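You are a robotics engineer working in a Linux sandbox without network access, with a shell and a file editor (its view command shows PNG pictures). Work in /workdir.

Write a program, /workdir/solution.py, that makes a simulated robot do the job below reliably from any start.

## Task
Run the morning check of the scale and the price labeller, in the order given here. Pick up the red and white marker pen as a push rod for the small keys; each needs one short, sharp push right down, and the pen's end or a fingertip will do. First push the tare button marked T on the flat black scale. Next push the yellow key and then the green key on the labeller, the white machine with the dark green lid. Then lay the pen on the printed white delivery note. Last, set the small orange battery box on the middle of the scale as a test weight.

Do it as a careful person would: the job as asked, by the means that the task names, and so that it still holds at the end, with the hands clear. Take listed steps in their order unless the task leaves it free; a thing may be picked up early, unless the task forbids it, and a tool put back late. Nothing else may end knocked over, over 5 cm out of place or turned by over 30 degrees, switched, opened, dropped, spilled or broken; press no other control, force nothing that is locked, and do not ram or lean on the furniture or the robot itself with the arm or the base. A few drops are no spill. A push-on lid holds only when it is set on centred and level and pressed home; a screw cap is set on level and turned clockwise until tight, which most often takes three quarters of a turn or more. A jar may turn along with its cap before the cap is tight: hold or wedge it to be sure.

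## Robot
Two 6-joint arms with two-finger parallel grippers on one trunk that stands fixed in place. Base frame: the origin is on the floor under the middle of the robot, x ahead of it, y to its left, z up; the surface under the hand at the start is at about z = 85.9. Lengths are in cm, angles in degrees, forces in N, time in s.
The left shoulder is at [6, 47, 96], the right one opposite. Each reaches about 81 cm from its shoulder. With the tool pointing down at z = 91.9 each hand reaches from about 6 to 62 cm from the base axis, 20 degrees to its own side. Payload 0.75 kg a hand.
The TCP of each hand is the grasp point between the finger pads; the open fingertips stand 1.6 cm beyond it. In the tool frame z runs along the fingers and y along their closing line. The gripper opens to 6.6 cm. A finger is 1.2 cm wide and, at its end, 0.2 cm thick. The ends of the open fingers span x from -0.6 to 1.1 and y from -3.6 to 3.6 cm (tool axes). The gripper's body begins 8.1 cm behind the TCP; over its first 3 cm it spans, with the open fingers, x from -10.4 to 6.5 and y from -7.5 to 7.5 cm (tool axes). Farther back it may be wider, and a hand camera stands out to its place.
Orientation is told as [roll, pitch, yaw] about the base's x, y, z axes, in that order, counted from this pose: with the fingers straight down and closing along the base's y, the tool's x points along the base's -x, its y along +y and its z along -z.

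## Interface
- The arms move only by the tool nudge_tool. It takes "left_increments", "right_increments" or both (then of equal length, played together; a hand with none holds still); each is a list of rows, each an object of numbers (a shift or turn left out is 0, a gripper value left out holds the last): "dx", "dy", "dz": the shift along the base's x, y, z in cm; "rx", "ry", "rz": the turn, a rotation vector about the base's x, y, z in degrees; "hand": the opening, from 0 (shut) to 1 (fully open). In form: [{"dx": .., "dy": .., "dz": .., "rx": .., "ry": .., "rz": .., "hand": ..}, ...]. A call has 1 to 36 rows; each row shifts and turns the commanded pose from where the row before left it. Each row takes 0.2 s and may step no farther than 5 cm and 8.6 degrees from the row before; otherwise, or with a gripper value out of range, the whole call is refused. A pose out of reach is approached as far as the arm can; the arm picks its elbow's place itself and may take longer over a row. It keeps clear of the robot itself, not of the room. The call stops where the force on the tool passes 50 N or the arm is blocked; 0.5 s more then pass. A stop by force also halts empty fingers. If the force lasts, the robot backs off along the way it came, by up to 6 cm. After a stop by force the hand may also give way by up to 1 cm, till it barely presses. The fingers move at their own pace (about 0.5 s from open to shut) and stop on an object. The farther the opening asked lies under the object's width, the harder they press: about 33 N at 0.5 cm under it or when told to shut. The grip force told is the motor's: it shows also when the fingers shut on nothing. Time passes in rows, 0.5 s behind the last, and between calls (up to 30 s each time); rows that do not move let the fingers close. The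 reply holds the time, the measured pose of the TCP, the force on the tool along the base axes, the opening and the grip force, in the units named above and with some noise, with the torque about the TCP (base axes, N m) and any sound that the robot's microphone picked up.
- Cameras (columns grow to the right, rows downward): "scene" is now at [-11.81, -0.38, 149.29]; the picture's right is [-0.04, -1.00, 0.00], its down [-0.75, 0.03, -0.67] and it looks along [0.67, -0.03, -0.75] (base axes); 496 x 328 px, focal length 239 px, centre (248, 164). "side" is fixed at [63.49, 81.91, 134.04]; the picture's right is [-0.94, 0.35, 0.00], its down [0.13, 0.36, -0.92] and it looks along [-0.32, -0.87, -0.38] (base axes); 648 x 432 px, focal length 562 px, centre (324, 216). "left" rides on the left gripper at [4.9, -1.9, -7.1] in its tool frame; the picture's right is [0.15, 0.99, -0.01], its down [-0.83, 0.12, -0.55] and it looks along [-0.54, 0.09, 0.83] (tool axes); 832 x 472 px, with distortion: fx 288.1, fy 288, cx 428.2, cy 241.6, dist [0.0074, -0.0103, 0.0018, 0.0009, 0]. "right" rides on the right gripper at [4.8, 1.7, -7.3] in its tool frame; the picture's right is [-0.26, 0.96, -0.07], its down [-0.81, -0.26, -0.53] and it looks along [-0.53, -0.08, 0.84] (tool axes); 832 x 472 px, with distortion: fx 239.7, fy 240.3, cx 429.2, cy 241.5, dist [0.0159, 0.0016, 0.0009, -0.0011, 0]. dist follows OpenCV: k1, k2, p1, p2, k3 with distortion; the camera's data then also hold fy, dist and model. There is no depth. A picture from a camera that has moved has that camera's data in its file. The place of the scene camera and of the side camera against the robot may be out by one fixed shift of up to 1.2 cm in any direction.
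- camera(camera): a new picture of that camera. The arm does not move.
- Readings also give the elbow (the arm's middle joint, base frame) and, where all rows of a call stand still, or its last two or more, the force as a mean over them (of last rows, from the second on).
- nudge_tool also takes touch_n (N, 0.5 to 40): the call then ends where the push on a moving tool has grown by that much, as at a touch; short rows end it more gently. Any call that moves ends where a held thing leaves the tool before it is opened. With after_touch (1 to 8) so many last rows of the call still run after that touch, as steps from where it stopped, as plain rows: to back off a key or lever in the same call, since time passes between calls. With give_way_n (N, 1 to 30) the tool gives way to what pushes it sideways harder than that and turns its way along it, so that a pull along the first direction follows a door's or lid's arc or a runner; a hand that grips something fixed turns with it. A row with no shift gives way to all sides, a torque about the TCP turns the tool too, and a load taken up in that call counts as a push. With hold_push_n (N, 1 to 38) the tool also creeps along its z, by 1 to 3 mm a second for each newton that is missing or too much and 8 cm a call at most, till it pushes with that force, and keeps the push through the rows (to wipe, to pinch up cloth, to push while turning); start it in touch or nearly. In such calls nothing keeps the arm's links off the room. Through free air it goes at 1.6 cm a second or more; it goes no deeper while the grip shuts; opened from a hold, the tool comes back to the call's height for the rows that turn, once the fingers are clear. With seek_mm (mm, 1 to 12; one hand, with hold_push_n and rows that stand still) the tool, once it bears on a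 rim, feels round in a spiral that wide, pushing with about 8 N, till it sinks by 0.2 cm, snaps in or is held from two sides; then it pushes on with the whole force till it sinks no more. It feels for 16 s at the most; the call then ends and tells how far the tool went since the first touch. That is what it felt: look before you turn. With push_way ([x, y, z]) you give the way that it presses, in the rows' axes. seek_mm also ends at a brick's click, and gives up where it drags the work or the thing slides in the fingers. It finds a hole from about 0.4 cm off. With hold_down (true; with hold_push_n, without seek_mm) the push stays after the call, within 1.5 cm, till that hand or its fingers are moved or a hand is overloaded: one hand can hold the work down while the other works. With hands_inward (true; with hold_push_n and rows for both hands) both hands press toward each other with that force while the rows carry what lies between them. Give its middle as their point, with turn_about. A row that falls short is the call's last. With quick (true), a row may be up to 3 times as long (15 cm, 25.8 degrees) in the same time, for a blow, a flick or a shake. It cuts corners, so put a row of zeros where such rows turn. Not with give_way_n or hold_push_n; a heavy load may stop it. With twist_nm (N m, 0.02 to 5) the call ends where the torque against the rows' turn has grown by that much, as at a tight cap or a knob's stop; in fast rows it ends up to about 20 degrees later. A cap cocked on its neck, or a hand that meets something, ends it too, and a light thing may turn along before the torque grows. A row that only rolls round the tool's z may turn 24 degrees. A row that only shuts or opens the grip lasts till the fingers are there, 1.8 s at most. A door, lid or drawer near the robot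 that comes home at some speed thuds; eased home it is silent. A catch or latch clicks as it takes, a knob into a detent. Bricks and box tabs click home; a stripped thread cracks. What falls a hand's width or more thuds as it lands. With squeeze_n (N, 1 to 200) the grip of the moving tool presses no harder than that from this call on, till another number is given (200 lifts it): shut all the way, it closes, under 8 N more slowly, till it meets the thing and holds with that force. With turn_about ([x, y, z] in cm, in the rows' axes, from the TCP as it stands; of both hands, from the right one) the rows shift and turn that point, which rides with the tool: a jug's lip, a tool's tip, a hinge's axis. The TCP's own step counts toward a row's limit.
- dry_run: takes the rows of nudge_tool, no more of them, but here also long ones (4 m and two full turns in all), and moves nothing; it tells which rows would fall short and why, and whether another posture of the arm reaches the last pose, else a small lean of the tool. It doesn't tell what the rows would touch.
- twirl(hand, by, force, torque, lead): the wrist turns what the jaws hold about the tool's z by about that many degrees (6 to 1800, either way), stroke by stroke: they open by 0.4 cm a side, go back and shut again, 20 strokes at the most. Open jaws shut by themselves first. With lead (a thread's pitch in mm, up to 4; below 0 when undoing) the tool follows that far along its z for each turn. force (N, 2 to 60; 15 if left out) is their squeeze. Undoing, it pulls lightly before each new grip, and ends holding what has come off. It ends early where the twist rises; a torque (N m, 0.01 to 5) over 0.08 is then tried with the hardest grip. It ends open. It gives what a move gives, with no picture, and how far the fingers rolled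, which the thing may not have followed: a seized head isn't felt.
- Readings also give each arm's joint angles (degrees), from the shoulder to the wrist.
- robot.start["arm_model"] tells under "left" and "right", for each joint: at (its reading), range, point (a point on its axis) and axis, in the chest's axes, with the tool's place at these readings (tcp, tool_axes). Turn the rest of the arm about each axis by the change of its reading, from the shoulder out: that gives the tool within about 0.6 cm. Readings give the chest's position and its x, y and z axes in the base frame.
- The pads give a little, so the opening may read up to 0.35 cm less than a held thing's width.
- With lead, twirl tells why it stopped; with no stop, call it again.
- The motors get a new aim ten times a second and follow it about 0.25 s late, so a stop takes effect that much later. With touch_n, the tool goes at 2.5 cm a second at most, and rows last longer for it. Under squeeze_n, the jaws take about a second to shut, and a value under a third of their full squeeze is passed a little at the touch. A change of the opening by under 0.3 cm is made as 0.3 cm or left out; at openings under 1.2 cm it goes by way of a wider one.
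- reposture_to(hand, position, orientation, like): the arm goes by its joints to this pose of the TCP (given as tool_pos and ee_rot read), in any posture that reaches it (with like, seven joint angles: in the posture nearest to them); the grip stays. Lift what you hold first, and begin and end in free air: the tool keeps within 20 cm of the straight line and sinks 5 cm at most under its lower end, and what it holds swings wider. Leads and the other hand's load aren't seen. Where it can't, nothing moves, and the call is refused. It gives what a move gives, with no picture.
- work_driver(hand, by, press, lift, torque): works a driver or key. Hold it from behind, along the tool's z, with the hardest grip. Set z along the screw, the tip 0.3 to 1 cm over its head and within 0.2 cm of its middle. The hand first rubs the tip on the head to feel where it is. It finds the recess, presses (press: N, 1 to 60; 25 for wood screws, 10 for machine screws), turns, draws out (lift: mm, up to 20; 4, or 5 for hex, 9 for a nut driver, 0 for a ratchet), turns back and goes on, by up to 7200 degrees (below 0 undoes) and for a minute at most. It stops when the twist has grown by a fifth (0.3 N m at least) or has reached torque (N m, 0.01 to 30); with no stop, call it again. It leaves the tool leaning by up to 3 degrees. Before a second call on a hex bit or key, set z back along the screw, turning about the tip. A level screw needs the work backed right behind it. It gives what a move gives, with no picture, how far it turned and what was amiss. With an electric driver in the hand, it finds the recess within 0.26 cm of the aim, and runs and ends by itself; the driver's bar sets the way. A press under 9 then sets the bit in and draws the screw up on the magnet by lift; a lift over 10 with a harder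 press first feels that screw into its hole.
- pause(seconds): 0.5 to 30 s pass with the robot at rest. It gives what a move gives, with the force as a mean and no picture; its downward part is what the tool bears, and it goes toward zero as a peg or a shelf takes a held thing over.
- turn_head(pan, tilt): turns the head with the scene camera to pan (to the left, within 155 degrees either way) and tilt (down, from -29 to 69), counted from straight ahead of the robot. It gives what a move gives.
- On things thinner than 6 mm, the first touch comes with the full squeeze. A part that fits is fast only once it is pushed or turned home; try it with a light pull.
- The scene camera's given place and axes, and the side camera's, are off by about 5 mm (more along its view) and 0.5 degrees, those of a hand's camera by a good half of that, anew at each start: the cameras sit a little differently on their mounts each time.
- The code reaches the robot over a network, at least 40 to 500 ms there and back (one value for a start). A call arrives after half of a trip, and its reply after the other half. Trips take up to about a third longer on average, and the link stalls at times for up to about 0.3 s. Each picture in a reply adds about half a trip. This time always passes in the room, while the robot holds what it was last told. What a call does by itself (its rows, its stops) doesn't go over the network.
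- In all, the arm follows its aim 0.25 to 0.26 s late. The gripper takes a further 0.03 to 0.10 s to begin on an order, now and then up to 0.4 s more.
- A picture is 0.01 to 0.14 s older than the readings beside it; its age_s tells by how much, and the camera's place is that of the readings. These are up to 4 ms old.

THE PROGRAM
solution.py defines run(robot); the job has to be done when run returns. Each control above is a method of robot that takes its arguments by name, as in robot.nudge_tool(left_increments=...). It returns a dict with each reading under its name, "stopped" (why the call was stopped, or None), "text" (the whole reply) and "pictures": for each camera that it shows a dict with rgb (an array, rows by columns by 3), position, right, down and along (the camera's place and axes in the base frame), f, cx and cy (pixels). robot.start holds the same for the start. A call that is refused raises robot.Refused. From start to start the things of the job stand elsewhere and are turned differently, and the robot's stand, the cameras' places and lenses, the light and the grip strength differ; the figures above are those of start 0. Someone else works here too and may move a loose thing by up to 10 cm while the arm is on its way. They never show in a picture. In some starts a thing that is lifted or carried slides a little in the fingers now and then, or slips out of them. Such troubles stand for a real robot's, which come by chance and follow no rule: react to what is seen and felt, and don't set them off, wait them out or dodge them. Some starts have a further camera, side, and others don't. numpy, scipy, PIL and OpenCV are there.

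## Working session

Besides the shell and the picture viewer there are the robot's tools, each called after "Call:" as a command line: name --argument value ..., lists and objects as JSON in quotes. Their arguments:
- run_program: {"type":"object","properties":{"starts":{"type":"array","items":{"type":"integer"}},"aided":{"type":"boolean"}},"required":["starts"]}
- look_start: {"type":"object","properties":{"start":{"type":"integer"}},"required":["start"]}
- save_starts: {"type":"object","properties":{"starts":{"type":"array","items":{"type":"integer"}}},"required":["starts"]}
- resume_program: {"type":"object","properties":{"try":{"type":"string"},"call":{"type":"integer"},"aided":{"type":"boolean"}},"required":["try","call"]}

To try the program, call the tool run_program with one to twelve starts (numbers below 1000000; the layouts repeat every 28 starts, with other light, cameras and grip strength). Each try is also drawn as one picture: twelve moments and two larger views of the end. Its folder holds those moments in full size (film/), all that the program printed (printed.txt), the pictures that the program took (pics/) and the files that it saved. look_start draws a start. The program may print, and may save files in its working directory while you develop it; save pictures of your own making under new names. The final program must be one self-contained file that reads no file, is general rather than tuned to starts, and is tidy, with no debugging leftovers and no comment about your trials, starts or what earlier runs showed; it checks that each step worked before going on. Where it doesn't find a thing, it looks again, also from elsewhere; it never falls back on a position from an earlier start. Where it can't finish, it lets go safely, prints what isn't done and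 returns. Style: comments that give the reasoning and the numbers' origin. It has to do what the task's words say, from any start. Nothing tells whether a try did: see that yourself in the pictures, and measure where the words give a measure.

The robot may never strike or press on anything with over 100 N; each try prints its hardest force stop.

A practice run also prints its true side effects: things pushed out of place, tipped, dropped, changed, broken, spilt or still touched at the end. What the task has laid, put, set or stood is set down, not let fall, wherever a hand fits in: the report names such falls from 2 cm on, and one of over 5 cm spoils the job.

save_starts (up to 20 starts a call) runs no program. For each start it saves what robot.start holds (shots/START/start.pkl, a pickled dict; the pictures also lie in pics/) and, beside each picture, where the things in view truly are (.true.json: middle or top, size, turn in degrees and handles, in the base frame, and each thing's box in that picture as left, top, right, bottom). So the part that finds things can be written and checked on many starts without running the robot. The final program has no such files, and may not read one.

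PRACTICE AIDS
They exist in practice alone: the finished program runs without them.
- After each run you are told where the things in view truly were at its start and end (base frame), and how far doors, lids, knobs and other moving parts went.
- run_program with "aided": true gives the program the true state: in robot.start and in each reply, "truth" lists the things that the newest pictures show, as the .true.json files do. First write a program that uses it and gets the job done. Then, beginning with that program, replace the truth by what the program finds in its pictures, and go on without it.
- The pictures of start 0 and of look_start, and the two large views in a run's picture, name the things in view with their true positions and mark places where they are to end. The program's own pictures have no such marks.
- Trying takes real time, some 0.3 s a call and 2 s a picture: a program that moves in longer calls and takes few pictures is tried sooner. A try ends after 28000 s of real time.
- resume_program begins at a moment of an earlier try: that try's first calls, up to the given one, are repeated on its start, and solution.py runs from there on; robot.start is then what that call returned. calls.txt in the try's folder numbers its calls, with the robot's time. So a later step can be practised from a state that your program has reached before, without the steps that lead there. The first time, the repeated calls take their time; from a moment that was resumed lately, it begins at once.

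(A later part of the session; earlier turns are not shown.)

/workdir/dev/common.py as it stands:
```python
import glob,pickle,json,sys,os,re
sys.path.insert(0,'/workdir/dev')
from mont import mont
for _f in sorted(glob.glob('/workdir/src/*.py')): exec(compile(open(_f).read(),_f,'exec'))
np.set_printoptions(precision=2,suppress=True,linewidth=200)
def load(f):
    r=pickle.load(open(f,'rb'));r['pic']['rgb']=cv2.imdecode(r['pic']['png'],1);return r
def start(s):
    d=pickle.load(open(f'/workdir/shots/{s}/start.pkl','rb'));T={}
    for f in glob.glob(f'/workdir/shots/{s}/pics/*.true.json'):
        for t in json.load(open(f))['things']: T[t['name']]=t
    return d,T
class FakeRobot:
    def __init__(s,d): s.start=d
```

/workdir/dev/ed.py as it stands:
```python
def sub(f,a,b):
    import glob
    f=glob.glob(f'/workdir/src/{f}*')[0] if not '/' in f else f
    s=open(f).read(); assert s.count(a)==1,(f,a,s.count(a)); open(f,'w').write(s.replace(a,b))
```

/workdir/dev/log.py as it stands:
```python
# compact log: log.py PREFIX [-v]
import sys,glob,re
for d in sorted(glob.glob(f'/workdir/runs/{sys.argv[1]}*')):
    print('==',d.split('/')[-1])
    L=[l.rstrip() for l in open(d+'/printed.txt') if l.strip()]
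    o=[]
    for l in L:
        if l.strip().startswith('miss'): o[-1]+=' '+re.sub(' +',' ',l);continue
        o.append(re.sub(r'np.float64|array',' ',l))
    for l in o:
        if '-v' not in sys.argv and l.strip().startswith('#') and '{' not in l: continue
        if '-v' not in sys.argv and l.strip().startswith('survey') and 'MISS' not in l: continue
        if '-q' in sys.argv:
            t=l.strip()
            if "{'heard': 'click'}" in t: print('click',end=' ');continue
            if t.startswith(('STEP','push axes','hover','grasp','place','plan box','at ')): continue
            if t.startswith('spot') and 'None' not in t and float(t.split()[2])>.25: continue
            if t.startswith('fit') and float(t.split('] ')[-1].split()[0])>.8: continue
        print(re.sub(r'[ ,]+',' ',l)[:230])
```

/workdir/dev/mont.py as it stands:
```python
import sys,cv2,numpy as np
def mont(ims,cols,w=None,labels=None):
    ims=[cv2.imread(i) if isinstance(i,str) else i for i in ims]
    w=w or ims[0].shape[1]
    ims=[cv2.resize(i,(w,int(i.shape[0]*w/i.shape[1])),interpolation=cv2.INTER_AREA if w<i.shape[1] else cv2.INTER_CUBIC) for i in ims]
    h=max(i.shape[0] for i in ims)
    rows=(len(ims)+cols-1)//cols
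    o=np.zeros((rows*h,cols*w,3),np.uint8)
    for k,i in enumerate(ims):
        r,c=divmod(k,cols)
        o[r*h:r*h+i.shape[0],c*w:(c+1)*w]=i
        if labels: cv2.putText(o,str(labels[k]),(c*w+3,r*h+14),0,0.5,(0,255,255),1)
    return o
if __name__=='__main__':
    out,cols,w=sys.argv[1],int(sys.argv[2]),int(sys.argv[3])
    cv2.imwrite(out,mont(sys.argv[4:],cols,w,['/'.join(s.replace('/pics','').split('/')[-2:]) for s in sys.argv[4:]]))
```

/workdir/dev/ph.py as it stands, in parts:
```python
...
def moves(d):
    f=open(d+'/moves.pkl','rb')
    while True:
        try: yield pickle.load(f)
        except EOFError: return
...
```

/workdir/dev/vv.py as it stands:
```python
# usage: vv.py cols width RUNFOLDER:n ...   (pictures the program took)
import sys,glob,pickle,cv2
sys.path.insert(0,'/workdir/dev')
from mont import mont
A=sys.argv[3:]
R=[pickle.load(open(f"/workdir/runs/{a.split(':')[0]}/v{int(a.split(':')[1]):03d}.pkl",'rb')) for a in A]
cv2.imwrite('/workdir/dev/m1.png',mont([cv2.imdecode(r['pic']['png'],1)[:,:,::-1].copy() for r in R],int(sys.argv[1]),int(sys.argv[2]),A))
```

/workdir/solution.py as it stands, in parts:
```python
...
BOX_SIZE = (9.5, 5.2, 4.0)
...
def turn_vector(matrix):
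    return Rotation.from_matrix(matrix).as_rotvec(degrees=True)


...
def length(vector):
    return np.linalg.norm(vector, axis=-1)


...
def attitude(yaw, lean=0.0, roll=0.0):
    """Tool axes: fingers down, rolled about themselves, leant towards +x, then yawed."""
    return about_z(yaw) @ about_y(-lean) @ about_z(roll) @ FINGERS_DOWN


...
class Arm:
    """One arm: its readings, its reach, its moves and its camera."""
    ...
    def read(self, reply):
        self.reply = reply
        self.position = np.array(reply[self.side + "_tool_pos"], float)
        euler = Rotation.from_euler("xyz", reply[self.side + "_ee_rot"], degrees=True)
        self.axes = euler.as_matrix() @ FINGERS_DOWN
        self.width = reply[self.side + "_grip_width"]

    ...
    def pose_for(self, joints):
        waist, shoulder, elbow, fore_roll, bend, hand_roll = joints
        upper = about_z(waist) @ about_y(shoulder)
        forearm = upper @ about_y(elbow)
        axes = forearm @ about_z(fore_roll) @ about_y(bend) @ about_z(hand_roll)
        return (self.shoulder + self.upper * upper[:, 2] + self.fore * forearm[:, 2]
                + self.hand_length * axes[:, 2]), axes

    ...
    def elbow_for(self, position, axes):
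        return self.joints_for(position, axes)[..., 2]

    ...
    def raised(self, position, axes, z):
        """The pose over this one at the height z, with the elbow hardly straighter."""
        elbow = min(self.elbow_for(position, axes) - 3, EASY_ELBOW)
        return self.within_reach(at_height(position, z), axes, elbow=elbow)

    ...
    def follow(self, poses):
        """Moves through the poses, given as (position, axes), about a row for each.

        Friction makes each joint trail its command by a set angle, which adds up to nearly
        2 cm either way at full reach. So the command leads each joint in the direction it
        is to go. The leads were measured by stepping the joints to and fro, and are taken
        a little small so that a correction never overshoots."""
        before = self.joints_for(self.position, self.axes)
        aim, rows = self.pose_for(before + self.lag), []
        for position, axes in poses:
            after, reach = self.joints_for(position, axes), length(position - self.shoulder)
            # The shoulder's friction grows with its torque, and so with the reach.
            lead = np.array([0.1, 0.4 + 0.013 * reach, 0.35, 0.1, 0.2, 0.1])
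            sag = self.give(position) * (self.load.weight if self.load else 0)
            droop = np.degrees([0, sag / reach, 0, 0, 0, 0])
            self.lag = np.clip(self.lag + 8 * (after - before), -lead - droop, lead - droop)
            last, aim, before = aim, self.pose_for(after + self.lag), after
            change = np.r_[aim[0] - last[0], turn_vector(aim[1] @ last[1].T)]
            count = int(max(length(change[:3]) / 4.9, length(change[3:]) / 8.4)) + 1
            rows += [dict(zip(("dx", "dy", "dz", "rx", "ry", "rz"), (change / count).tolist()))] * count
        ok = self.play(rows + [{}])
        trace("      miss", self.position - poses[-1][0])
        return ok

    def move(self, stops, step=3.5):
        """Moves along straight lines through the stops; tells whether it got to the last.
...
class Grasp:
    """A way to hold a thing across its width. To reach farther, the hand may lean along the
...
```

View /workdir/runs/019_start117/film.png

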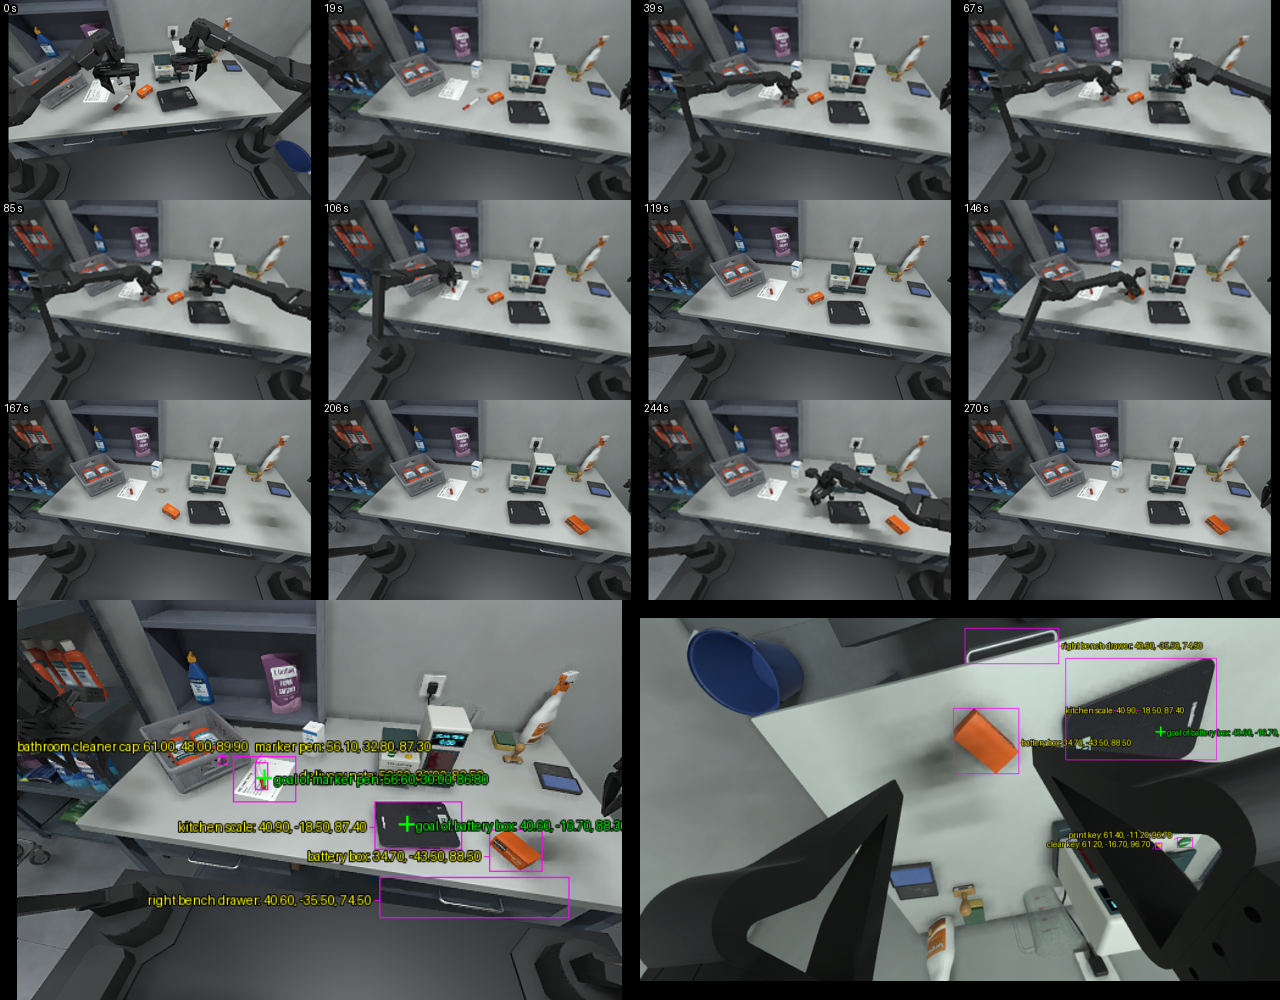

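```bash
cd /workdir && sed -n 85,100p runs/019_start117/calls.txt | cut -c1-300; ls runs/019_start117/film; python - <<'E'
import pickle
f=open('runs/019_start117/moves.pkl','rb')
M=[]
while 1:
    try: M.append(pickle.load(f))
    except EOFError: break
for h,rows,o,st in M:
    if 193<o['t']<204: print(o['text'][:900]); print('--')
E
```

```text
85 183.3 s nudge_tool
86 183.5 s camera
87 185.8 s nudge_tool
88 187.1 s nudge_tool
89 187.2 s camera
90 188.8 s nudge_tool
91 190.3 s nudge_tool
92 193.4 s nudge_tool
93 195.8 s nudge_tool
94 198.7 s nudge_tool
95 203.5 s nudge_tool
96 205.1 s nudge_tool
97 206.3 s turn_head
98 206.5 s camera
99 217.4 s nudge_tool
100 222.3 s nudge_tool
00_0s.png
01_19s.png
02_39s.png
03_67s.png
04_85s.png
05_106s.png
06_119s.png
07_146s.png
08_167s.png
09_206s.png
10_244s.png
11_270s.png
t: 193.4
left_tool_pos: [24.02, 54.83, 114.5]
left_ee_rot: [1.3, 0.2, -1.1]
left_contact_force: [9.1, 1.5, 9.2]
left_mean force: [9.14, 2.15, 9.75]
left_moment: [-0.18, 0.35, 0.01]
left_grip_width: 6.54
left_gripper_force: 0.0
left_joint angles: [-22.3, -28.3, 0.0, 100.4, -1.3, 107.7, -23.8]
left_elbow: [-2.32, 43.6, 125.21]
right_tool_pos: [38.02, 2.9, 88.66]
right_ee_rot: [-0.1, -19.9, 56.8]
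right_contact_force: [2.7, 3.5, 6.1]
right_mean force: [1.52, 1.34, 5.09]
right_moment: [-0.23, 0.27, 0.04]
right_grip_width: 4.65
right_gripper_force: 3.9
right_joint angles: [57.4, 39.3, 0.0, 66.2, -0.4, 54.7, 0.8]
right_elbow: [18.72, -27.09, 115.49]
right joints allow a turn about the tool's z of: [170.0, -170.0]
chest position: [-0.03, -0.01, 95.99]
chest axes: [[1.0, 0.0, 0.0], [0.0, 1.0, 0.0], [0.0, 0.0, 1.0]]
head pan, tilt: [8.0, 46.1]
--
t: 195.8
left_tool_pos: [24.02, 54.83, 114.5]
left_ee_rot: [1.3, 0.2, -1.1]
left_contact_force: [8.6, 2.2, 10.1]
left_moment: [-0.21, 0.33, 0.04]
left_grip_width: 6.54
left_gripper_force: 0.0
left_joint angles: [-22.3, -28.3, 0.0, 100.4, -1.3, 107.7, -23.8]
left_elbow: [-2.32, 43.6, 125.21]
right_tool_pos: [38.13, 3.15, 92.44]
right_ee_rot: [0.2, -19.5, 57.1]
right_contact_force: [0.9, 3.9, -9.9]
right_moment: [-0.03, 0.06, -0.03]
right_grip_width: 4.02
right_gripper_force: 3.6
right_joint angles: [57.3, 38.3, 0.0, 60.5, 0.2, 61.7, 0.1]
right_elbow: [18.61, -27.4, 115.89]
right joints allow a turn about the tool's z of: [170.0, -170.0]
chest position: [-0.03, -0.01, 95.99]
chest axes: [[1.0, 0.0, 0.0], [0.0, 1.0, 0.0], [0.0, 0.0, 1.0]]
head pan, tilt: [8.0, 46.1]
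--
t: 198.7
left_tool_pos: [24.02, 54.83, 114.5]
left_ee_rot: [1.3, 0.2, -1.1]
left_contact_force: [8.5, 1.8, 10.2]
left_mean force: [9.1, 2.42, 9.67]
left_moment: [-0.19, 0.32, 0.01]
left_grip_width: 6.54
left_gripper_force: 0.0
left_joint angles: [-22.3, -28.3, 0.0, 100.4, -1.3, 107.7, -23.8]
left_elbow: [-2.32, 43.6, 125.21]
right_tool_pos: [41.28, -16.46, 95.29]
right_ee_rot: [-0.2, -20.6, 40.0]
right_contact_force: [14.9, 14.3, -2.6]
right_mean force: [15.39, 14.49, -2.54]
right_moment: [-0.36, 0.29, -0.02]
right_grip_width: 3.75
right_gripper_force: 4.0
right_joint angles: [41.1, 10.9, 0.0, 99.3, -0.8, 49.3, 1.5]
right_elbow: [14.72, -39.39, 124.3]
right joints allow a turn about the tool's z of: [170.0, -170.0]
chest position: [-0.03, -0.01, 95.99]
chest axes: [[1.0, 0.0, 0.0], [0.0, 1.0, 0.0], [0.0, 0.0, 1.0]]
head pan, tilt: [8.0, 46.1]
--
t: 203.5
left_tool_pos: [24.01, 54.83, 114.5]
left_ee_rot: [1.2, 0.2, -1.1]
left_contact_force: [0.0, 0.2, 1.1]
left_moment: [0.05, 0.01, 0.03]
left_grip_width: 6.54
left_gripper_force: 0.1
left_joint angles: [-22.3, -28.3, 0.0, 100.4, -1.3, 107.7, -23.9]
left_elbow: [-2.32, 43.6, 125.21]
right_tool_pos: [29.56, -40.22, 114.06]
right_ee_rot: [2.0, -4.8, 8.5]
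right_contact_force: [-2.4, -0.3, -2.0]
right_moment: [0.06, -0.19, 0.0]
right_grip_width: 1.02
right_gripper_force: 0.2
right_joint angles: [14.8, -22.8, 0.0, 97.4, 1.5, 100.4, 6.5]
right_elbow: [0.01, -48.6, 126.01]
right joints allow a turn about the tool's z of: [160.0, -180.0]
chest position: [-0.03, -0.01, 95.99]
chest axes: [[1.0, 0.0, 0.0], [0.0, 1.0, 0.0], [0.0, 0.0, 1.0]]
head pan, tilt: [8.0, 46.1]
stopped in row 14 (right hand): the held thing left the tool; the commanded pose is now the measured one
--
```

```bash
cd /workdir && python dev/log.py 019_start115 | head -40; python dev/log.py 019_start120 -v | sed -n '/STEP push the tare/,/STEP push the yellow/p' | cut -c1-200
```

```text
== 019_start115
STEP pick up the pen
 grasp 0.19 lean 0 tilt 0 yaw 67 offset [0.36 0. 1.7 ]
 spot pen 0.35 ( ([35.54 25.17 86. ]) 60 (1.8))
 fit pen [35.81 25.29 85.89] 63 0.998 skew [ 0.09 -0.47 -0.14] 0.98 [43 0]
 grasp 0.08 lean 0 tilt 0 yaw 63 offset [0.36 0. 1.7 ]
 fit pen [36.3 25.83 86.39] 64 1.009 skew [ 3.32 -1.33 -0.38] 0.9 [46 37]
 at grasp [-0.06 0.02 0. ]
STEP push the tare button
push axes [ 33.64 10. -90. 0.06] 0.0625
 spot scale 0.15 ( ([ 42.63 -14.29 86.39]) 76 (1.8))
 fit scale [ 42.6 -14.25 86.39] 80 1.0 skew [-0.01 -0.03 -0.18] 0.88 [17]
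Trying to push the tare button: the scale is not clearly seen.
STEP push the tare button
push axes [ 33.64 10. -90. 0.06] 0.0625
 spot scale 0.15 ( ([ 42.63 -14.29 86.39]) 76 (1.8))
 fit scale [ 42.6 -14.25 86.39] 80 1.0 skew [-0.01 -0.03 -0.18] 0.88 [17]
Trying to push the tare button: the scale is not clearly seen.
STEP push the tare button
push axes [ 33.64 10. -90. 0.06] 0.0625
 spot scale 0.15 ( ([ 42.63 -14.29 86.39]) 76 (1.8))
 fit scale [ 42.6 -14.27 86.39] 81 1.0 skew [-0.01 -0.02 -0.19] 0.88 [16]
Trying to push the tare button: the scale is not clearly seen.
STEP push the tare button
push axes [ 33.64 10. -90. 0.06] 0.0625
 spot scale 0.15 ( ([ 42.63 -14.29 86.39]) 76 (1.8))
 fit scale [ 42.6 -14.26 86.39] 80 1.0 skew [-0.01 -0.03 -0.18] 0.88 [17]
Trying to push the tare button: the scale is not clearly seen.
STEP push the tare button
push axes [ 33.64 10. -90. 0.06] 0.0625
 spot scale 0.15 ( ([ 42.63 -14.29 86.39]) 76 (1.8))
 fit scale [ 42.6 -14.25 86.39] 80 1.0 skew [-0.01 -0.02 -0.18] 0.88 [17]
Trying to push the tare button: the scale is not clearly seen.
STEP clear the right hand
STEP clear the left hand
 place 0.0 [43.56 15.96 86.39] 320.0
 at place [-0.16 0.15 0.63]
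Not done: push the tare button; push the yellow key; push the green key; lay the pen on the note; set the box on the scale; see that the pen is still on the note.
STEP push the tare button
 #21 t39.2 L 1 [35.17 23.07 95.27] [-0.3 -9.9 56.4] F [10.5 -12.4 -1.1] w 1.54 33.1 hold_pen<push_tare
 #22 t40.8 R 3 [25.87 -47.11 113.32] [0.6 -0.1 0.0] F [9.3 -1.1 8.3] w 0.0 25.1 grip<push
push axes [ 20.88 15. -90. 0.14] 0.1915899428169945
 #23 t44.8 R 17 [50.67 -31.29 100.03] [13.4 -0.5 -69.0] F [2.6 0.9 7.2] w 0.0 25.0 move<travel miss [-0.03 0.11 -0.93]
 #24 pic v004 right locate<push<push_tare
 spot scale 0.29 ( ([ 49.02 -24.16 85.72]) 280 (1.8))
 fit scale [ 49.61 -23.75 85.77] 280 1.001 skew [ 0.78 -0.53 0.08] 0.97 [34 0]
 #25 t48.4 R 8 [42.32 -33.08 93.41] [15.5 0.1 -69.3] F [0.8 1.2 6.9] w 0.0 25.5 move<travel miss [-0.25 -0.03 0.49]
 #26 pic v005 right locate<push<push_tare
 fit scale [ 49.76 -23.97 85.93] 280 1.004 skew [-0.83 -0.29 0.41] 0.86 [36 0]
 #27 t49.6 R 2 [41.92 -31.57 92.97] [14.8 -0.4 -69.1] F [-11.6 -6.2 -2.8] w 0.0 25.5 move<go miss [ 0. -0.23 -0.11]
 #28 t50.6 R 2 [41.92 -31.29 91.81] [15.1 -0.2 -68.9] F [2.1 0.1 6.5] w 0.0 25.9 move<go miss [0. 0.05 0.03]
 hover [0. 0.05 2.23]
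 #29 t52.9 R 8 [41.89 -31.41 93.61] [14.9 0.5 -69.5] F [1.4 0.2 -7.2] w 0.0 25.5 push<push_tare miss [-0.03 -0.07 0.03]
 #30 t53.8 R 2 [41.84 -31.39 93.13] [15.0 -0.2 -69.0] F [2.2 0.5 6.8] w 0.0 25.4 move<go miss [-0.08 -0.05 0.05]
 #31 t54.8 R 2 [41.85 -31.36 91.71] [15.2 0.0 -69.1] F [2.1 1.2 6.6] w 0.0 25.8 move<go miss [-0.07 -0.02 -0.07]
 hover [-0.07 -0.02 2.13]
 #32 t57.2 R 9 [42.04 -31.28 93.62] [14.8 0.1 -69.4] F [-0.2 0.3 -9.1] w 0.0 25.5 push<push_tare miss [0.12 0.06 0.04]
Trying to push the tare button: the key did not click.
STEP push the tare button
 #33 t61.4 R 18 [26.31 -46.85 113.56] [1.5 0.6 0.0] F [9.9 0.5 6.1] w 0.0 25.8 move<park miss [0.31 0.15 0.56]
 #35 pic v006 scene overviews<survey<attempt
 #36 t63.4 L 1 [35.19 23.1 95.28] [-0.3 -9.9 56.4] F [10.3 -10.5 -0.9] w 1.54 33.5 hold_pen<push_tare
 #37 t64.6 R 3 [26.31 -46.85 113.56] [1.5 0.6 0.0] F [9.3 1.1 7.0] w 0.0 26.0 grip<push
push axes [ 24.04 0. -90. 0. ] 0.0
 #38 t68.6 R 17 [42.47 -32.0 101.13] [-1.4 -0.6 -65.7] F [2.1 0.2 6.9] w 0.0 25.2 move<travel miss [-0.26 0.1 -0.51]
 #39 pic v007 right locate<push<push_tare
 spot scale 0.33 ( ([ 44.36 -24.57 85.93]) 284 (1.8))
 fit scale [ 44.21 -24.23 85.93] 280 1.0 skew [0.28 0.33 0.11] 0.91 [32 0]
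 #40 t72.0 R 7 [37.76 -33.48 93.19] [0.1 0.2 -66.0] F [1.2 1.7 6.7] w 0.0 25.9 move<travel miss [ 0.05 -0.13 0.06]
 #41 pic v008 right locate<push<push_tare
 fit scale [ 43.98 -24.57 86. ] 280 1.002 skew [-0.78 0.5 0.16] 0.92 [25 0]
 #42 t73.4 R 3 [36.65 -31.98 93.31] [0.2 -0.3 -66.0] F [13.2 4.9 -0.5] w 0.0 25.1 move<go miss [ 0.06 -0.16 0.11]
 #43 t74.4 R 2 [36.45 -31.89 91.81] [0.1 0.0 -66.1] F [1.5 0.9 7.0] w 0.0 25.5 move<go miss [-0.14 -0.07 -0.09]
 #44 t75.4 R 2 [36.53 -31.84 91.82] [-0.2 0.0 -66.1] F [-11.3 -6.1 -1.9] w 0.0 25.5 move<go miss [-0.06 -0.02 -0.08]
 hover [-0.06 -0.02 2.12]
 #45 t77.6 R 8 [36.74 -31.87 93.77] [-0.2 0.3 -65.8] F [0.4 1.2 -9.3] w 0.0 25.1 push<push_tare miss [ 0.15 -0.05 0.07]
 #46 t78.6 R 2 [36.7 -31.82 93.28] [0.4 -0.2 -65.8] F [3.1 1.1 5.7] w 0.0 25.4 move<go miss [0.11 0. 0.08]
 #47 t79.5 R 2 [36.52 -31.83 91.78] [-0.3 -0.1 -66.1] F [2.0 0.3 7.0] w 0.0 25.7 move<go miss [-0.07 -0.01 -0.12]
 hover [-0.07 -0.01 2.08]
 #48 t81.9 R 9 [36.54 -31.62 93.67] [0.1 0.2 -66.0] F [0.8 -0.2 -8.9] w 0.0 25.2 push<push_tare miss [-0.05 0.2 -0.03]
Trying to push the tare button: the key did not click.
STEP push the tare button
 #49 t86.1 R 18 [26.26 -46.92 113.43] [0.8 0.6 0.0] F [9.9 1.2 6.4] w 0.0 25.0 move<park miss [0.26 0.08 0.43]
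 #51 pic v009 scene overviews<survey<attempt
 #52 t88.1 L 1 [35.18 23.1 95.28] [-0.3 -9.9 56.4] F [10.5 -11.1 -0.8] w 1.54 33.1 hold_pen<push_tare
 #53 t89.3 R 3 [26.25 -46.92 113.43] [0.8 0.6 0.0] F [8.8 1.4 7.5] w 0.0 25.8 grip<push
push axes [ 26.98 0. -90. 0. ] 0.0
 #54 t93.1 R 16 [36.84 -32.7 101.24] [-0.8 -0.5 -62.6] F [1.6 -0.2 6.2] w 0.0 25.1 move<travel miss [-0.22 0. -0.46]
 #55 pic v010 right locate<push<push_tare
 spot scale 0.36 ( ([ 45.78 -21.57 86. ]) 12 (1.8))
 fit scale [ 46.86 -21.77 85.98] 10 0.999 skew [-1.98 -1.46 0.31] 0.93 [38 32]
 #56 t97.2 R 11 [54.83 -31.24 92.42] [-0.5 0.3 -63.5] F [2.9 1.3 5.8] w 0.0 25.3 move<travel miss [-0.05 0.1 -0.76]
 #57 pic v011 right locate<push<push_tare
 fit scale [ 47.07 -21.99 85.87] 10 0.998 skew [ 0.74 -2.28 0.3 ] 0.85 [29 39]
 #58 t98.5 R 2 [54.14 -29.83 92.95] [0.0 -0.1 -62.7] F [22.4 7.6 0.9] w 0.0 25.5 move<go miss [ 0.07 0.04 -0.11]
 #59 t99.5 R 2 [53.96 -30.02 91.9] [-0.1 0.1 -63.0] F [3.3 1.9 6.3] w 0.0 25.5 move<go miss [-0.11 -0.15 0.14]
 #60 t100.5 R 2 [54.02 -29.85 91.83] [0.2 -0.1 -63.0] F [-17.4 -7.2 -0.9] w 0.0 25.7 move<go miss [-0.05 0.02 0.07]
 hover [-0.05 0.02 2.27]
 #61 t103.1 R 10 [54.27 -30.03 93.39] [-0.3 0.2 -63.1] F [-0.8 1.1 -8.5] w 0.0 25.6 push<push_tare {'heard': 'click'} miss [ 0.2 -0.16 -0.17]
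STEP push the yellow key
```

```bash
cd /workdir && python dev/vv.py 2 700 019_start115:4 019_start120:4 019_start120:7 019_start120:10 019_start120:11 019_start121:4
```

```text
(no output)
```

View /workdir/dev/m1.png

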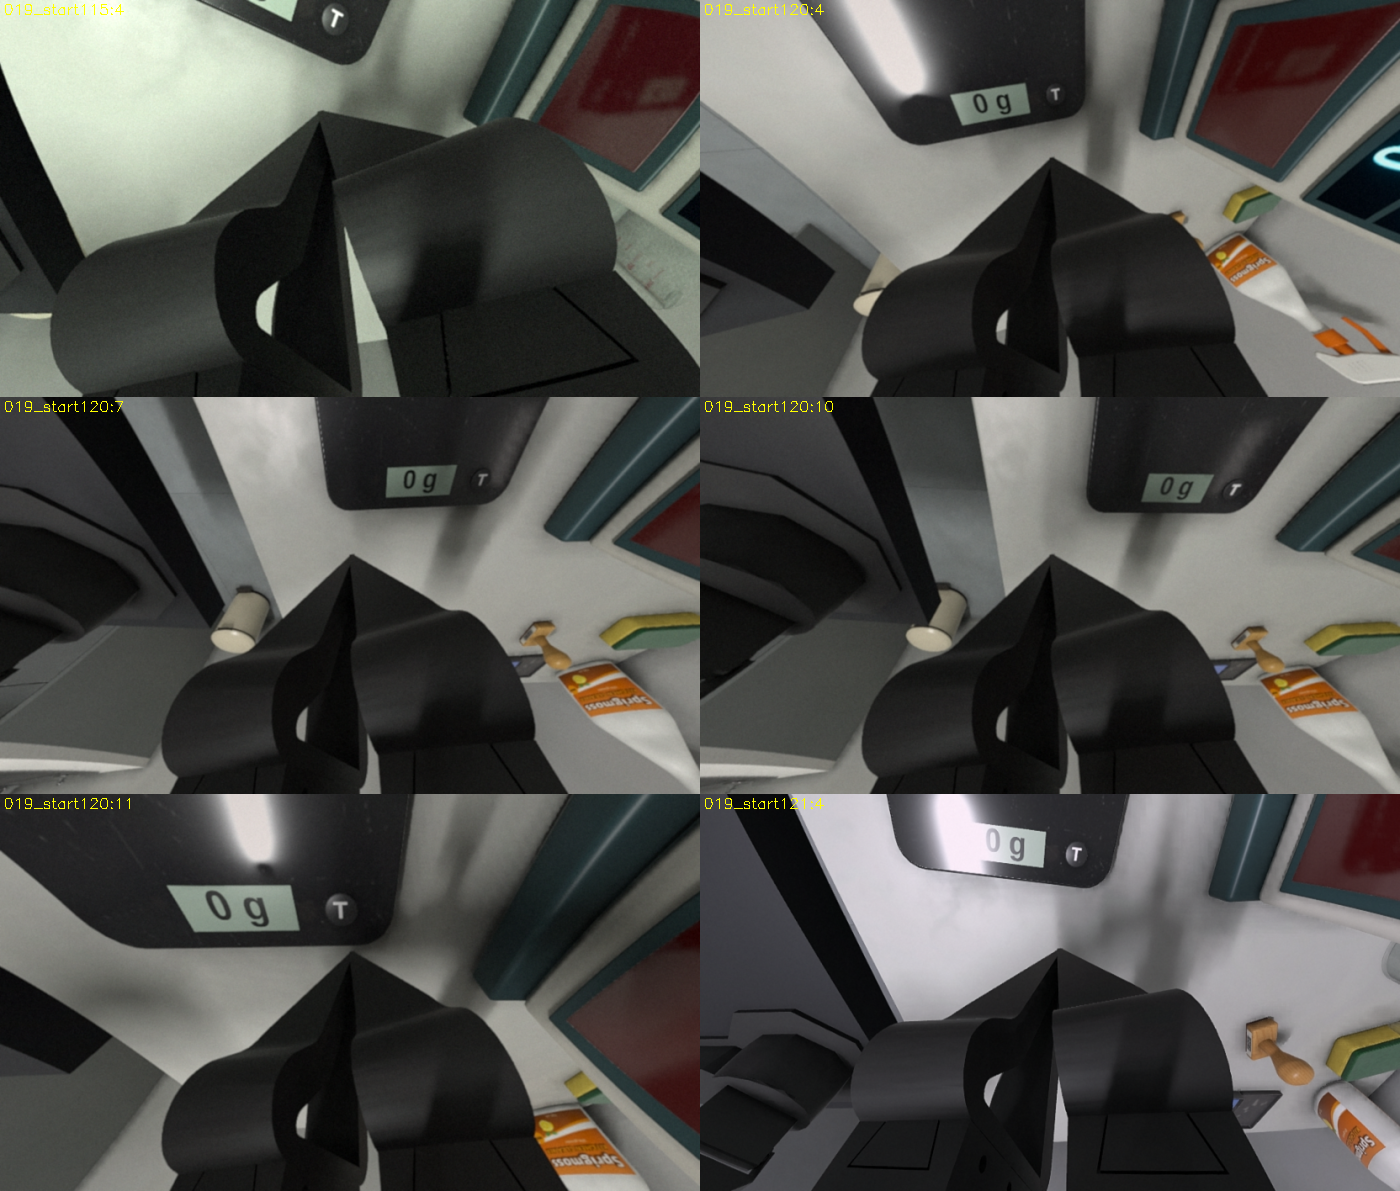

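```bash
cd /workdir && python dev/log.py 019_start123 -v | sed -n '/STEP set the box/,$p' | cut -c1-330 | head -40; python - <<'E'
import pickle
f=open('runs/019_start123/moves.pkl','rb')
M=[]
while 1:
    try: M.append(pickle.load(f))
    except EOFError: break
for h,rows,o,st in M:
    if o['stopped']: print(o['stopped'], o[h+'_joint angles']); print([[round(v,1) for v in r.values()] for r in rows[:6]])
E
grep -c "stopped'" runs/01[89]*/printed.txt; cat dev/t2.py dev/t6.py dev/mv.py
```

```text
STEP set the box on the scale
 plan box [17.16 15.78 2.94 4.72]
 grasp 2.94 lean 55 tilt 0 yaw 21 offset [-0.25 0. 3.19]
 #75 t165.4 R 3 [25.99 -47.21 115.0] [-0.5 2.8 -0.9] F [9.6 0.9 6.9] w 6.61 0.1 grip<pick_up
 #76 t170.6 R 22 [51.62 -4.17 98.48] [12.9 -29.2 17.8] F [-15.9 -16.0 -4.7] w 6.61 0.1 move<travel miss [-0.04 -0.24 -1.83]
 #77 pic v015 right locate<pick_up<weigh_box
 spot box 0.89 ( ([58.7 3.39 86.2 ]) 24 (4.0))
 fit box [58.12 2.67 85.71] 23 0.994 skew [0.66 0.69 0.02] 1.0 [42]
 grasp 3.02 lean 55 tilt 0 yaw 23 offset [-0.25 0. 3.19]
 #78 t173.8 R 9 [54.19 0.98 94.09] [-0.9 -54.9 24.9] F [3.0 4.7 5.0] w 6.61 0.0 move<travel miss [-0.15 -0.05 -0.21]
 #79 t175.1 R 3 [54.19 0.97 94.09] [-0.9 -54.9 25.0] F [3.2 4.7 6.3] w 6.61 0.1 grip<pick_up
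 #80 pic v016 right locate<pick_up<weigh_box
 fit box [57.61 2.81 85.75] 22 1.002 skew [1.61 1.3 0.34] 0.94 [48]
 #81 t176.7 R 3 [54.86 1.63 92.31] [-0.6 -54.8 22.7] F [-14.0 -20.1 2.3] w 6.61 0.0 move<go miss [-0.13 -0.11 -0.24]
 #82 t178.2 R 4 [57.35 2.73 88.78] [0.7 -55.0 21.7] F [-15.4 -19.7 4.7] w 6.61 0.1 move<go miss [-0.02 0.02 -0.16]
 at grasp [-0.02 0.02 -0.16]
 #83 t180.9 R 3 [57.45 2.7 88.81] [0.7 -55.1 21.5] F [-10.6 -14.9 3.6] w 4.48 4.9 grip<pick_up
 #84 t183.0 R 7 [57.37 2.93 91.07] [-1.1 -53.8 23.0] F [7.7 7.2 -15.5] w 4.45 6.0 move<go miss [-0. 0.22 -1.74]
 place 0.17 [ 45.71 -18.71 87.62] 0.0
 #85 t184.5 R 14 [57.03 2.5 91.4] [-3.0 -51.8 24.3] F [-18.1 -24.1 -1.9] w 4.45 4.9 move<travel {'stopped': 'stopped in row 4 (right hand): the force on the tool passed its limit at 69 N (the readings are from after the stop); the
 #86 t186.0 R 14 [56.4 1.43 90.72] [-2.6 -51.2 22.5] F [-17.5 -21.9 -1.4] w 4.42 4.4 move<travel {'stopped': 'stopped in row 5 (right hand): the force on the tool passed its limit at 56 N (the readings are from after the stop); th
 #87 t187.2 R 12 [55.48 -0.32 88.95] [-3.6 -50.0 21.1] F [-15.4 -20.3 -1.0] w 4.42 4.0 move<travel {'stopped': 'stopped in row 3 (right hand): the force on the tool passed its limit at 50 N (the readings are from after the stop); 
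 #88 t190.1 R 11 [45.5 -18.33 94.55] [-0.2 -55.0 0.6] F [11.6 12.6 -8.2] w 4.42 3.8 move<travel miss [0.05 0.38 0.24]
 #89 t191.4 R 3 [45.34 -18.77 92.6] [0.7 -55.3 -0.5] F [1.2 1.9 3.4] w 4.42 4.3 move<go miss [-0.11 -0.06 0.29]
 #90 t192.5 R 1 [45.42 -18.9 92.12] [0.7 -55.3 -0.8] F [0.0 3.4 3.5] w 4.42 4.6 touch_down<set_down
 #91 t193.3 R 1 [45.46 -18.9 91.77] [0.6 -55.2 -0.7] F [0.2 3.6 3.5] w 4.42 3.6 touch_down<set_down
 #92 t194.2 R 1 [45.51 -18.94 91.33] [0.6 -55.3 -0.7] F [0.7 2.7 3.0] w 4.42 3.4 touch_down<set_down
 #93 t195.1 R 1 [45.54 -18.94 90.85] [0.7 -55.3 -1.0] F [1.5 3.0 3.0] w 4.42 3.7 touch_down<set_down
 #94 t196.0 R 1 [45.55 -18.93 90.53] [0.6 -55.3 -0.8] F [0.8 2.3 4.2] w 4.42 3.4 touch_down<set_down
 #95 t196.9 R 1 [45.59 -18.91 90.19] [0.7 -55.3 -1.0] F [0.9 0.7 3.6] w 4.42 3.7 touch_down<set_down
 #96 t197.8 R 1 [45.62 -18.91 90.01] [0.9 -55.6 -1.0] F [1.9 2.3 5.2] w 4.42 4.8 touch_down<set_down
 #97 t198.7 R 1 [45.66 -18.88 89.84] [0.9 -55.9 -0.9] F [4.1 2.0 8.0] w 4.42 4.1 touch_down<set_down
 #98 t199.6 R 1 [45.74 -18.84 89.73] [1.0 -56.1 -0.9] F [2.0 0.0 9.2] w 4.42 3.8 touch_down<set_down
 #99 t201.0 R 1 [45.7 -18.94 89.7] [-0.4 -56.0 0.6] F [4.6 1.3 1.1] w 4.31 6.1 touch_down<set_down
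 at place [ 0.25 -0.23 -1.11]
 #100 t202.5 R 3 [45.65 -19.1 89.57] [0.3 -55.5 -0.7] F [3.1 -0.3 1.8] w 6.58 0.1 grip<set_down
 #101 t204.4 R 6 [41.74 -18.72 94.98] [0.0 -55.2 0.1] F [9.7 12.1 -5.3] w 6.61 0.1 move<go miss [-0.05 0.38 0. ]
 #102 t208.5 R 17 [26.39 -46.79 113.74] [1.0 0.2 -0.6] F [-8.4 1.8 -11.0] w 6.61 0.1 move<park miss [0.39 0.21 0.74]
 #104 pic v017 scene overviews<survey<weigh_box
 survey scale 0.39 [ 45.79 -20.51 85.82] 2 1.8
stopped in row 4 (right hand): the force on the tool passed its limit at 69 N (the readings are from after the stop); the commanded pose is now the measured one [50.5, 53.1, 0.0, 47.6, -39.2, 38.4, 49.7]
[[-0.0, -0.1, 1.6, 0.0, 0.0, 0.0], [-0.0, -0.1, 1.6, -0.0, 0.0, 0.0], [-1.3, -2.2, -0.6, -0.3, 0.5, -2.0], [-1.2, -2.2, -0.2, -0.0, 0.3, -2.2], [-1.2, -2.2, -0.2, 0.0, 0.2, -2.2], [-1.2, -2.2, -0.2, -0.0, 0.1, -2.3]]
stopped in row 5 (right hand): the force on the tool passed its limit at 56 N (the readings are from after the stop); the commanded pose is now the measured one [50.5, 50.7, 0.0, 53.1, -42.2, 37.3, 54.6]
[[0.2, 0.2, 2.9, 1.8, -1.4, 0.0], [0.2, 0.2, 2.9, 1.8, -1.4, 0.0], [-1.4, -2.0, -0.6, -0.3, 0.5, -1.8], [-1.2, -2.2, -0.2, -0.0, 0.3, -2.2], [-1.2, -2.2, -0.2, 0.0, 0.2, -2.2], [-1.2, -2.2, -0.2, -0.0, 0.1, -2.3]]
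stopped in row 3 (right hand): the force on the tool passed its limit at 50 N (the readings are from after the stop); the commanded pose is now the measured one [50.6, 48.5, 0.0, 60.3, -46.9, 36.2, 61.3]
[[-0.7, -1.5, 2.9, 1.6, -1.4, -1.4], [-0.7, -1.5, 2.9, 1.6, -1.4, -1.4], [-1.4, -2.0, -0.2, 0.0, 0.2, -2.0], [-1.2, -2.2, -0.2, -0.0, 0.1, -2.3], [-1.2, -2.3, -0.1, -0.1, 0.0, -2.4], [-1.2, -2.2, -0.1, 0.1, -0.1, -2.2]]
runs/018_start1/printed.txt:1
runs/018_start13/printed.txt:0
runs/018_start22/printed.txt:5
runs/018_start7/printed.txt:0
runs/019_start114/printed.txt:0
runs/019_start115/printed.txt:0
runs/019_start116/printed.txt:0
runs/019_start117/printed.txt:1
runs/019_start118/printed.txt:1
runs/019_start120/printed.txt:0
runs/019_start121/printed.txt:0
runs/019_start122/printed.txt:0
runs/019_start123/printed.txt:3
runs/019_start124/printed.txt:0
runs/019_start126/printed.txt:0
runs/019_start127/printed.txt:0
exec(open('/workdir/dev/common.py').read())
import time
AREA=WHOLE_BENCH
def tr(T):
    Y,G=(np.array(T[k]['centre']) for k in('clear key','print key'))
    o={k:(np.array(T[n]['centre']),T[n]['yaw']) for k,n in(('pen','marker pen'),('note','delivery note'),('scale','kitchen scale'),('box','battery box'))}
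    o['keys']=((Y+G)/2,heading(G-Y)-90);return o
if __name__=='__main__':
  for f in sorted(glob.glob(sys.argv[1])):
    r=load(f);v=View(r['pic']);T=tr(r['truth']);o=f.split('/')[1][4:];t0=time.time()
    for k,fn,per in(('pen',spot_pen,360),('note',spot_note,180),('scale',spot_scale,360),('keys',spot_keys,360),('box',spot_box,180)):
        b=fn(v,86,AREA);o+=f' |{k} {SCORES[k]:.2f} '
        o+='MISS' if b is None else '%.1f,%.1f,%.0f'%(*(b.foot-T[k][0])[:2],wrap(b.yaw-T[k][1],per))
    print(o,b and b.size[2],'%.1fs'%(time.time()-t0))
# pen score vs best false score, scene views
exec(open('/workdir/dev/t2.py').read().split("if __name__")[0])
from multiprocessing import Pool
name=sys.argv[1]
def f(f):
    r=load(f)
    if r['cam']!='scene': return
    v=View(r['pic']);b=SPOTTERS[name](v,86,AREA);s1=SCORES[name]
    e=None
    if r['truth'] and b: T=tr(r['truth'])[name];e=((b.foot-T[0])[:2].round(1),round(wrap(b.yaw-T[1],180 if name in('box','note') else 360)))
    if b:
        m=morph(v.silhouette(b.corners()),cv2.MORPH_DILATE,3);p=dict(r['pic']);p['rgb']=cv2.inpaint(p['rgb'],np.uint8(m),3,cv2.INPAINT_TELEA);SPOTTERS[name](View(p),86,AREA)
    return f'{f[5:-4]} {s1:.2f}/{SCORES[name]:.2f} {e or ""}'.replace('array','')
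with Pool(8) as p: print(' | '.join(x for x in p.map(f,sorted(sum([glob.glob(a) for a in sys.argv[2:]],[]))) if x))
# when did things move (aided runs)
import sys,glob,pickle,numpy as np
for d in sorted(glob.glob(f'/workdir/runs/{sys.argv[1]}*')):
    print('==',d.split('/')[-1]);last={}
    for f in sorted(glob.glob(d+'/v*.pkl')):
        r=pickle.load(open(f,'rb'))
        for k,t in r['truth'].items():
            if 'centre' not in t or 'button' in k or 'pan' in k: continue
            c=np.array(t['centre'])
            if k in last and np.linalg.norm(c-last[k])>.25: print(' ',f[-8:-4],'#%d'%r['call'],k,last[k],'->',c,t.get('yaw'))
            last[k]=c
```

```bash
cd /workdir && python - <<'E'
exec(open('dev/ed.py').read())
sub('40','''            last, aim, before = aim, self.pose_for(after + self.lag), after
            change = np.r_[aim[0] - last[0], turn_vector(aim[1] @ last[1].T)]
            count = int(max(length(change[:3]) / 4.9, length(change[3:]) / 8.4)) + 1
''','''            # A nearly straight elbow has to go slowly, or its drag reads as a force stop.
            haste = abs(after[2] - before[2]) / np.interp(min(after[2], before[2]), (35, 70), (2.5, 12))
            last, aim, before = aim, self.pose_for(after + self.lag), after
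            change = np.r_[aim[0] - last[0], turn_vector(aim[1] @ last[1].T)]
            count = int(max(length(change[:3]) / 4.9, length(change[3:]) / 8.4, haste)) + 1
''')
E
cat > dev/exp4.py <<'E'

def run(robot):
    arm=Arm.__new__(Arm)
    Arm.calibrate=lambda *a:None
    arm=Arm(robot,'right')
    arm.load=Grasp('box',np.array(BOX_SIZE),55,0,0,6.6)
    arm.lag=np.array([0,-2.5,0,0,0,0])
    print(arm.elbow_for(arm.position,arm.axes))
    p,a=arm.position.copy(),arm.axes.copy()
    print(arm.move([arm.raised(p,a,94.3),(np.array([45.45,-18.7,94.3]),attitude(0.,55.))],2.5))
    print(arm.move([(p+[1,1.5,2],a)],2.5))
    print(arm.elbow_for(arm.position,arm.axes))
    print(arm.move([(np.array([45.45,-18.7,94.3]),attitude(0.,55.))],2.5))
E
cat dev/exp3.py; cat src/*.py dev/exp4.py dev/debug.py > solution.py
```

```text
def run(robot):
    L,R=Arm(robot,'left'),Arm(robot,'right')
    L.go([24,55,113]);R.go([26,-47,113])
    robot.turn_head(pan=8,tilt=46);robot.camera(camera='scene')
    print(' '*4000)
```

Call:
resume_program --try "019_start123" --call 84 --aided true

```text
start 123: the program ran to its end; ended at 183 s after 0 calls; force stops 0; side effects: battery box is still touched; picture: runs/020_start123/film.png
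truly, at the start (base frame, cm): marker pen middle [43.6, 25.9, 86.9], turned -60.0 degrees; kitchen scale tare button middle [51.6, -29.1, 87.9], slid to -0.0 (shut 0.0, open 0.2); clear key middle [64.4, -21.0, 96.1], slid to -0.0 (shut 0.0, open 0.2); print key middle [65.0, -15.5, 96.1], slid to -0.0 (shut 0.0, open 0.2); delivery note middle [60.0, 20.3, 86.0], turned -103.0 degrees; battery box middle [57.8, 2.2, 88.0], turned -159.0 degrees; kitchen scale pan top [45.7, -18.9, 87.8], turned 2.0 degrees; kitchen scale middle [45.8, -20.7, 86.9], turned 2.0 degrees; price labeller middle [68.9, -25.0, 96.7], turned -96.0 degrees; right bench drawer middle [42.6, -38.4, 74.0], slid to 0.0 (shut 0.0, open 33.0)
truly, at the end (base frame, cm): marker pen middle [61.0, 21.0, 86.8], turned -59.0 degrees; clear key middle [64.4, -21.0, 96.1], slid to -0.0 (shut 0.0, open 0.2); print key middle [65.0, -15.5, 96.1], slid to -0.0 (shut 0.0, open 0.2); delivery note middle [60.7, 20.6, 86.0], turned -103.0 degrees; battery box middle [57.7, 2.3, 90.2]; kitchen scale pan top [45.7, -18.9, 87.8], turned 2.0 degrees; boxed bulb middle [78.0, 10.4, 91.7], turned -79.0 degrees; kitchen scale middle [45.8, -20.7, 86.9], turned 2.0 degrees; labeller roll lid middle [73.3, -19.4, 96.5], turned to -0.0 degrees (shut 0.0, open 105.0); price labeller middle [68.9, -25.0, 96.7], turned -96.0 degrees; left bench drawer middle [50.3, 37.2, 74.0], slid to 0.0 (shut 0.0, open 33.0)
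truly, parts that move: kitchen scale tare button slides from 0 (shut) to 2 (open) mm: -0 at the start, -0 to -0 on the way, -0 at the end; clear key slides from 0 (shut) to 2 (open) mm: -0 at the start, -0 to -0 on the way, -0 at the end; print key slides from 0 (shut) to 2 (open) mm: -0 at the start, -0 to -0 on the way, -0 at the end; right bench drawer slides from 0 (shut) to 330 (open) mm: 0 at the start, 0 to 0 on the way, 0 at the end; left bench drawer slides from 0 (shut) to 330 (open) mm: 0 at the start, 0 to 0 on the way, 0 at the end; labeller roll lid turns from 0 (shut) to 105 (open) degrees: -0 at the start, -0 to -0 on the way, -0 at the end
```

```bash
cd /workdir && head -20 runs/020_start123/printed.txt | cut -c1-200
```

```text
Traceback (most recent call last):
  File "solution.py", line 1442, in run
    try: _run2(robot)
         ~~~~~^^^^^^^
  File "solution.py", line 1438, in run
    def run(robot): _run(_Spy(robot))
                    ~~~~^^^^^^^^^^^^^
  File "solution.py", line 1393, in run
    arm=Arm(robot,'right')
  File "solution.py", line 612, in __init__
    view = View(robot.start["pictures"][side])
                ~~~~~~~~~~~~~~~~~~~~~~~^^^^^^
KeyError: 'right'

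                                                                                                                                                                                                        
```

```bash
cd /workdir && sed -i "s/^    arm=Arm.__new__(Arm)/    robot.start['pictures']=robot.camera(camera='right')['pictures']; print(robot.start.keys())/" dev/exp4.py && cat src/*.py dev/exp4.py dev/debug.py > solution.py
```

```text
(no output)
```

Call:
resume_program --try "019_start123" --call 84 --aided true

```text
start 123: the program ran to its end; ended at 203 s after 8 calls; force stops 4, the hardest at 50 N; side effects: battery box is still touched; picture: runs/021_start123/film.png
truly, at the start (base frame, cm): marker pen middle [43.6, 25.9, 86.9], turned -60.0 degrees; kitchen scale tare button middle [51.6, -29.1, 87.9], slid to -0.0 (shut 0.0, open 0.2); clear key middle [64.4, -21.0, 96.1], slid to -0.0 (shut 0.0, open 0.2); print key middle [65.0, -15.5, 96.1], slid to -0.0 (shut 0.0, open 0.2); delivery note middle [60.0, 20.3, 86.0], turned -103.0 degrees; battery box middle [57.8, 2.2, 88.0], turned -159.0 degrees; kitchen scale pan top [45.7, -18.9, 87.8], turned 2.0 degrees; kitchen scale middle [45.8, -20.7, 86.9], turned 2.0 degrees; price labeller middle [68.9, -25.0, 96.7], turned -96.0 degrees; right bench drawer middle [42.6, -38.4, 74.0], slid to 0.0 (shut 0.0, open 33.0)
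truly, at the end (base frame, cm): marker pen middle [61.0, 21.0, 86.8], turned -59.0 degrees; clear key middle [64.4, -21.0, 96.1], slid to -0.0 (shut 0.0, open 0.2); print key middle [65.0, -15.5, 96.1], slid to -0.0 (shut 0.0, open 0.2); delivery note middle [60.7, 20.6, 86.0], turned -103.0 degrees; battery box middle [45.8, -18.9, 94.4]; kitchen scale pan top [45.7, -18.9, 87.8], turned 2.0 degrees; kitchen scale middle [45.8, -20.7, 86.9], turned 2.0 degrees; price labeller middle [68.9, -25.0, 96.7], turned -96.0 degrees; labeller roll lid middle [73.3, -19.4, 96.5], turned to -0.0 degrees (shut 0.0, open 105.0); right bench drawer middle [42.6, -38.4, 74.0], slid to 0.0 (shut 0.0, open 33.0); boxed bulb middle [78.0, 10.4, 91.7], turned -79.0 degrees
truly, parts that move: kitchen scale tare button slides from 0 (shut) to 2 (open) mm: -0 at the start, -0 to -0 on the way, -0 at the end; clear key slides from 0 (shut) to 2 (open) mm: -0 at the start, -0 to -0 on the way, -0 at the end; print key slides from 0 (shut) to 2 (open) mm: -0 at the start, -0 to -0 on the way, -0 at the end; right bench drawer slides from 0 (shut) to 330 (open) mm: 0 at the start, 0 to 0 on the way, 0 at the end; labeller roll lid turns from 0 (shut) to 105 (open) degrees: -0 at the start, -0 to -0 on the way, -0 at the end; left bench drawer slides from 0 (shut) to 330 (open) mm: 0 at the start, 0 to 0 on the way, 0 at the end
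```

```bash
cd /workdir && python dev/log.py 021 -v
```

```text
== 021_start123
 #1 pic v001 right
dict_keys(['stopped' 'text' 't' 'left_tool_pos' 'left_ee_rot' 'left_contact_force' 'left_moment' 'left_grip_width' 'left_gripper_force' 'left_joint angles' 'left_elbow' 'right_tool_pos' 'right_ee_rot' 'right_contact_force' 'right_
36.702766225556175
 #2 t184.8 R 19 [57.2 2.72 91.55] [-2.5 -51.9 24.2] F [-16.2 -20.7 -3.3] w 4.45 5.5 move {'stopped': 'stopped in row 5 (right hand): the force on the tool passed its limit at 50 N (the readings are from after the stop); the comman
 #3 t186.5 R 19 [57.15 2.46 91.81] [-2.7 -51.9 23.5] F [-16.3 -21.3 -3.4] w 4.45 5.2 move {'stopped': 'stopped in row 5 (right hand): the force on the tool passed its limit at 50 N (the readings are from after the stop); the comma
 #4 t187.8 R 16 [56.48 1.58 89.49] [-3.7 -49.9 23.5] F [-16.3 -21.9 -1.5] w 4.45 4.6 move {'stopped': 'stopped in row 4 (right hand): the force on the tool passed its limit at 50 N (the readings are from after the stop); the comma
 #5 t191.3 R 14 [45.63 -18.22 95.23] [0.3 -55.8 0.4] F [11.4 13.2 -6.8] w 4.45 4.9 move miss [0.18 0.48 0.93]
True
 #6 t196.7 R 22 [58.19 4.01 91.73] [-0.8 -52.8 22.1] F [-22.6 -29.2 -3.4] w 4.45 4.7 move miss [-0.19 -0.41 -1.36]
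True
24.374582204241033
 #7 t198.2 R 20 [57.69 2.96 89.15] [-3.1 -50.5 22.8] F [-21.1 -28.0 -2.0] w 4.45 5.0 move {'stopped': 'stopped in row 5 (right hand): the force on the tool passed its limit at 50 N (the readings are from after the stop); the comma
 #8 t202.7 R 19 [45.34 -18.42 95.02] [0.2 -55.6 -0.1] F [11.9 13.1 -7.6] w 4.45 4.6 move miss [-0.11 0.28 0.72]
True
```

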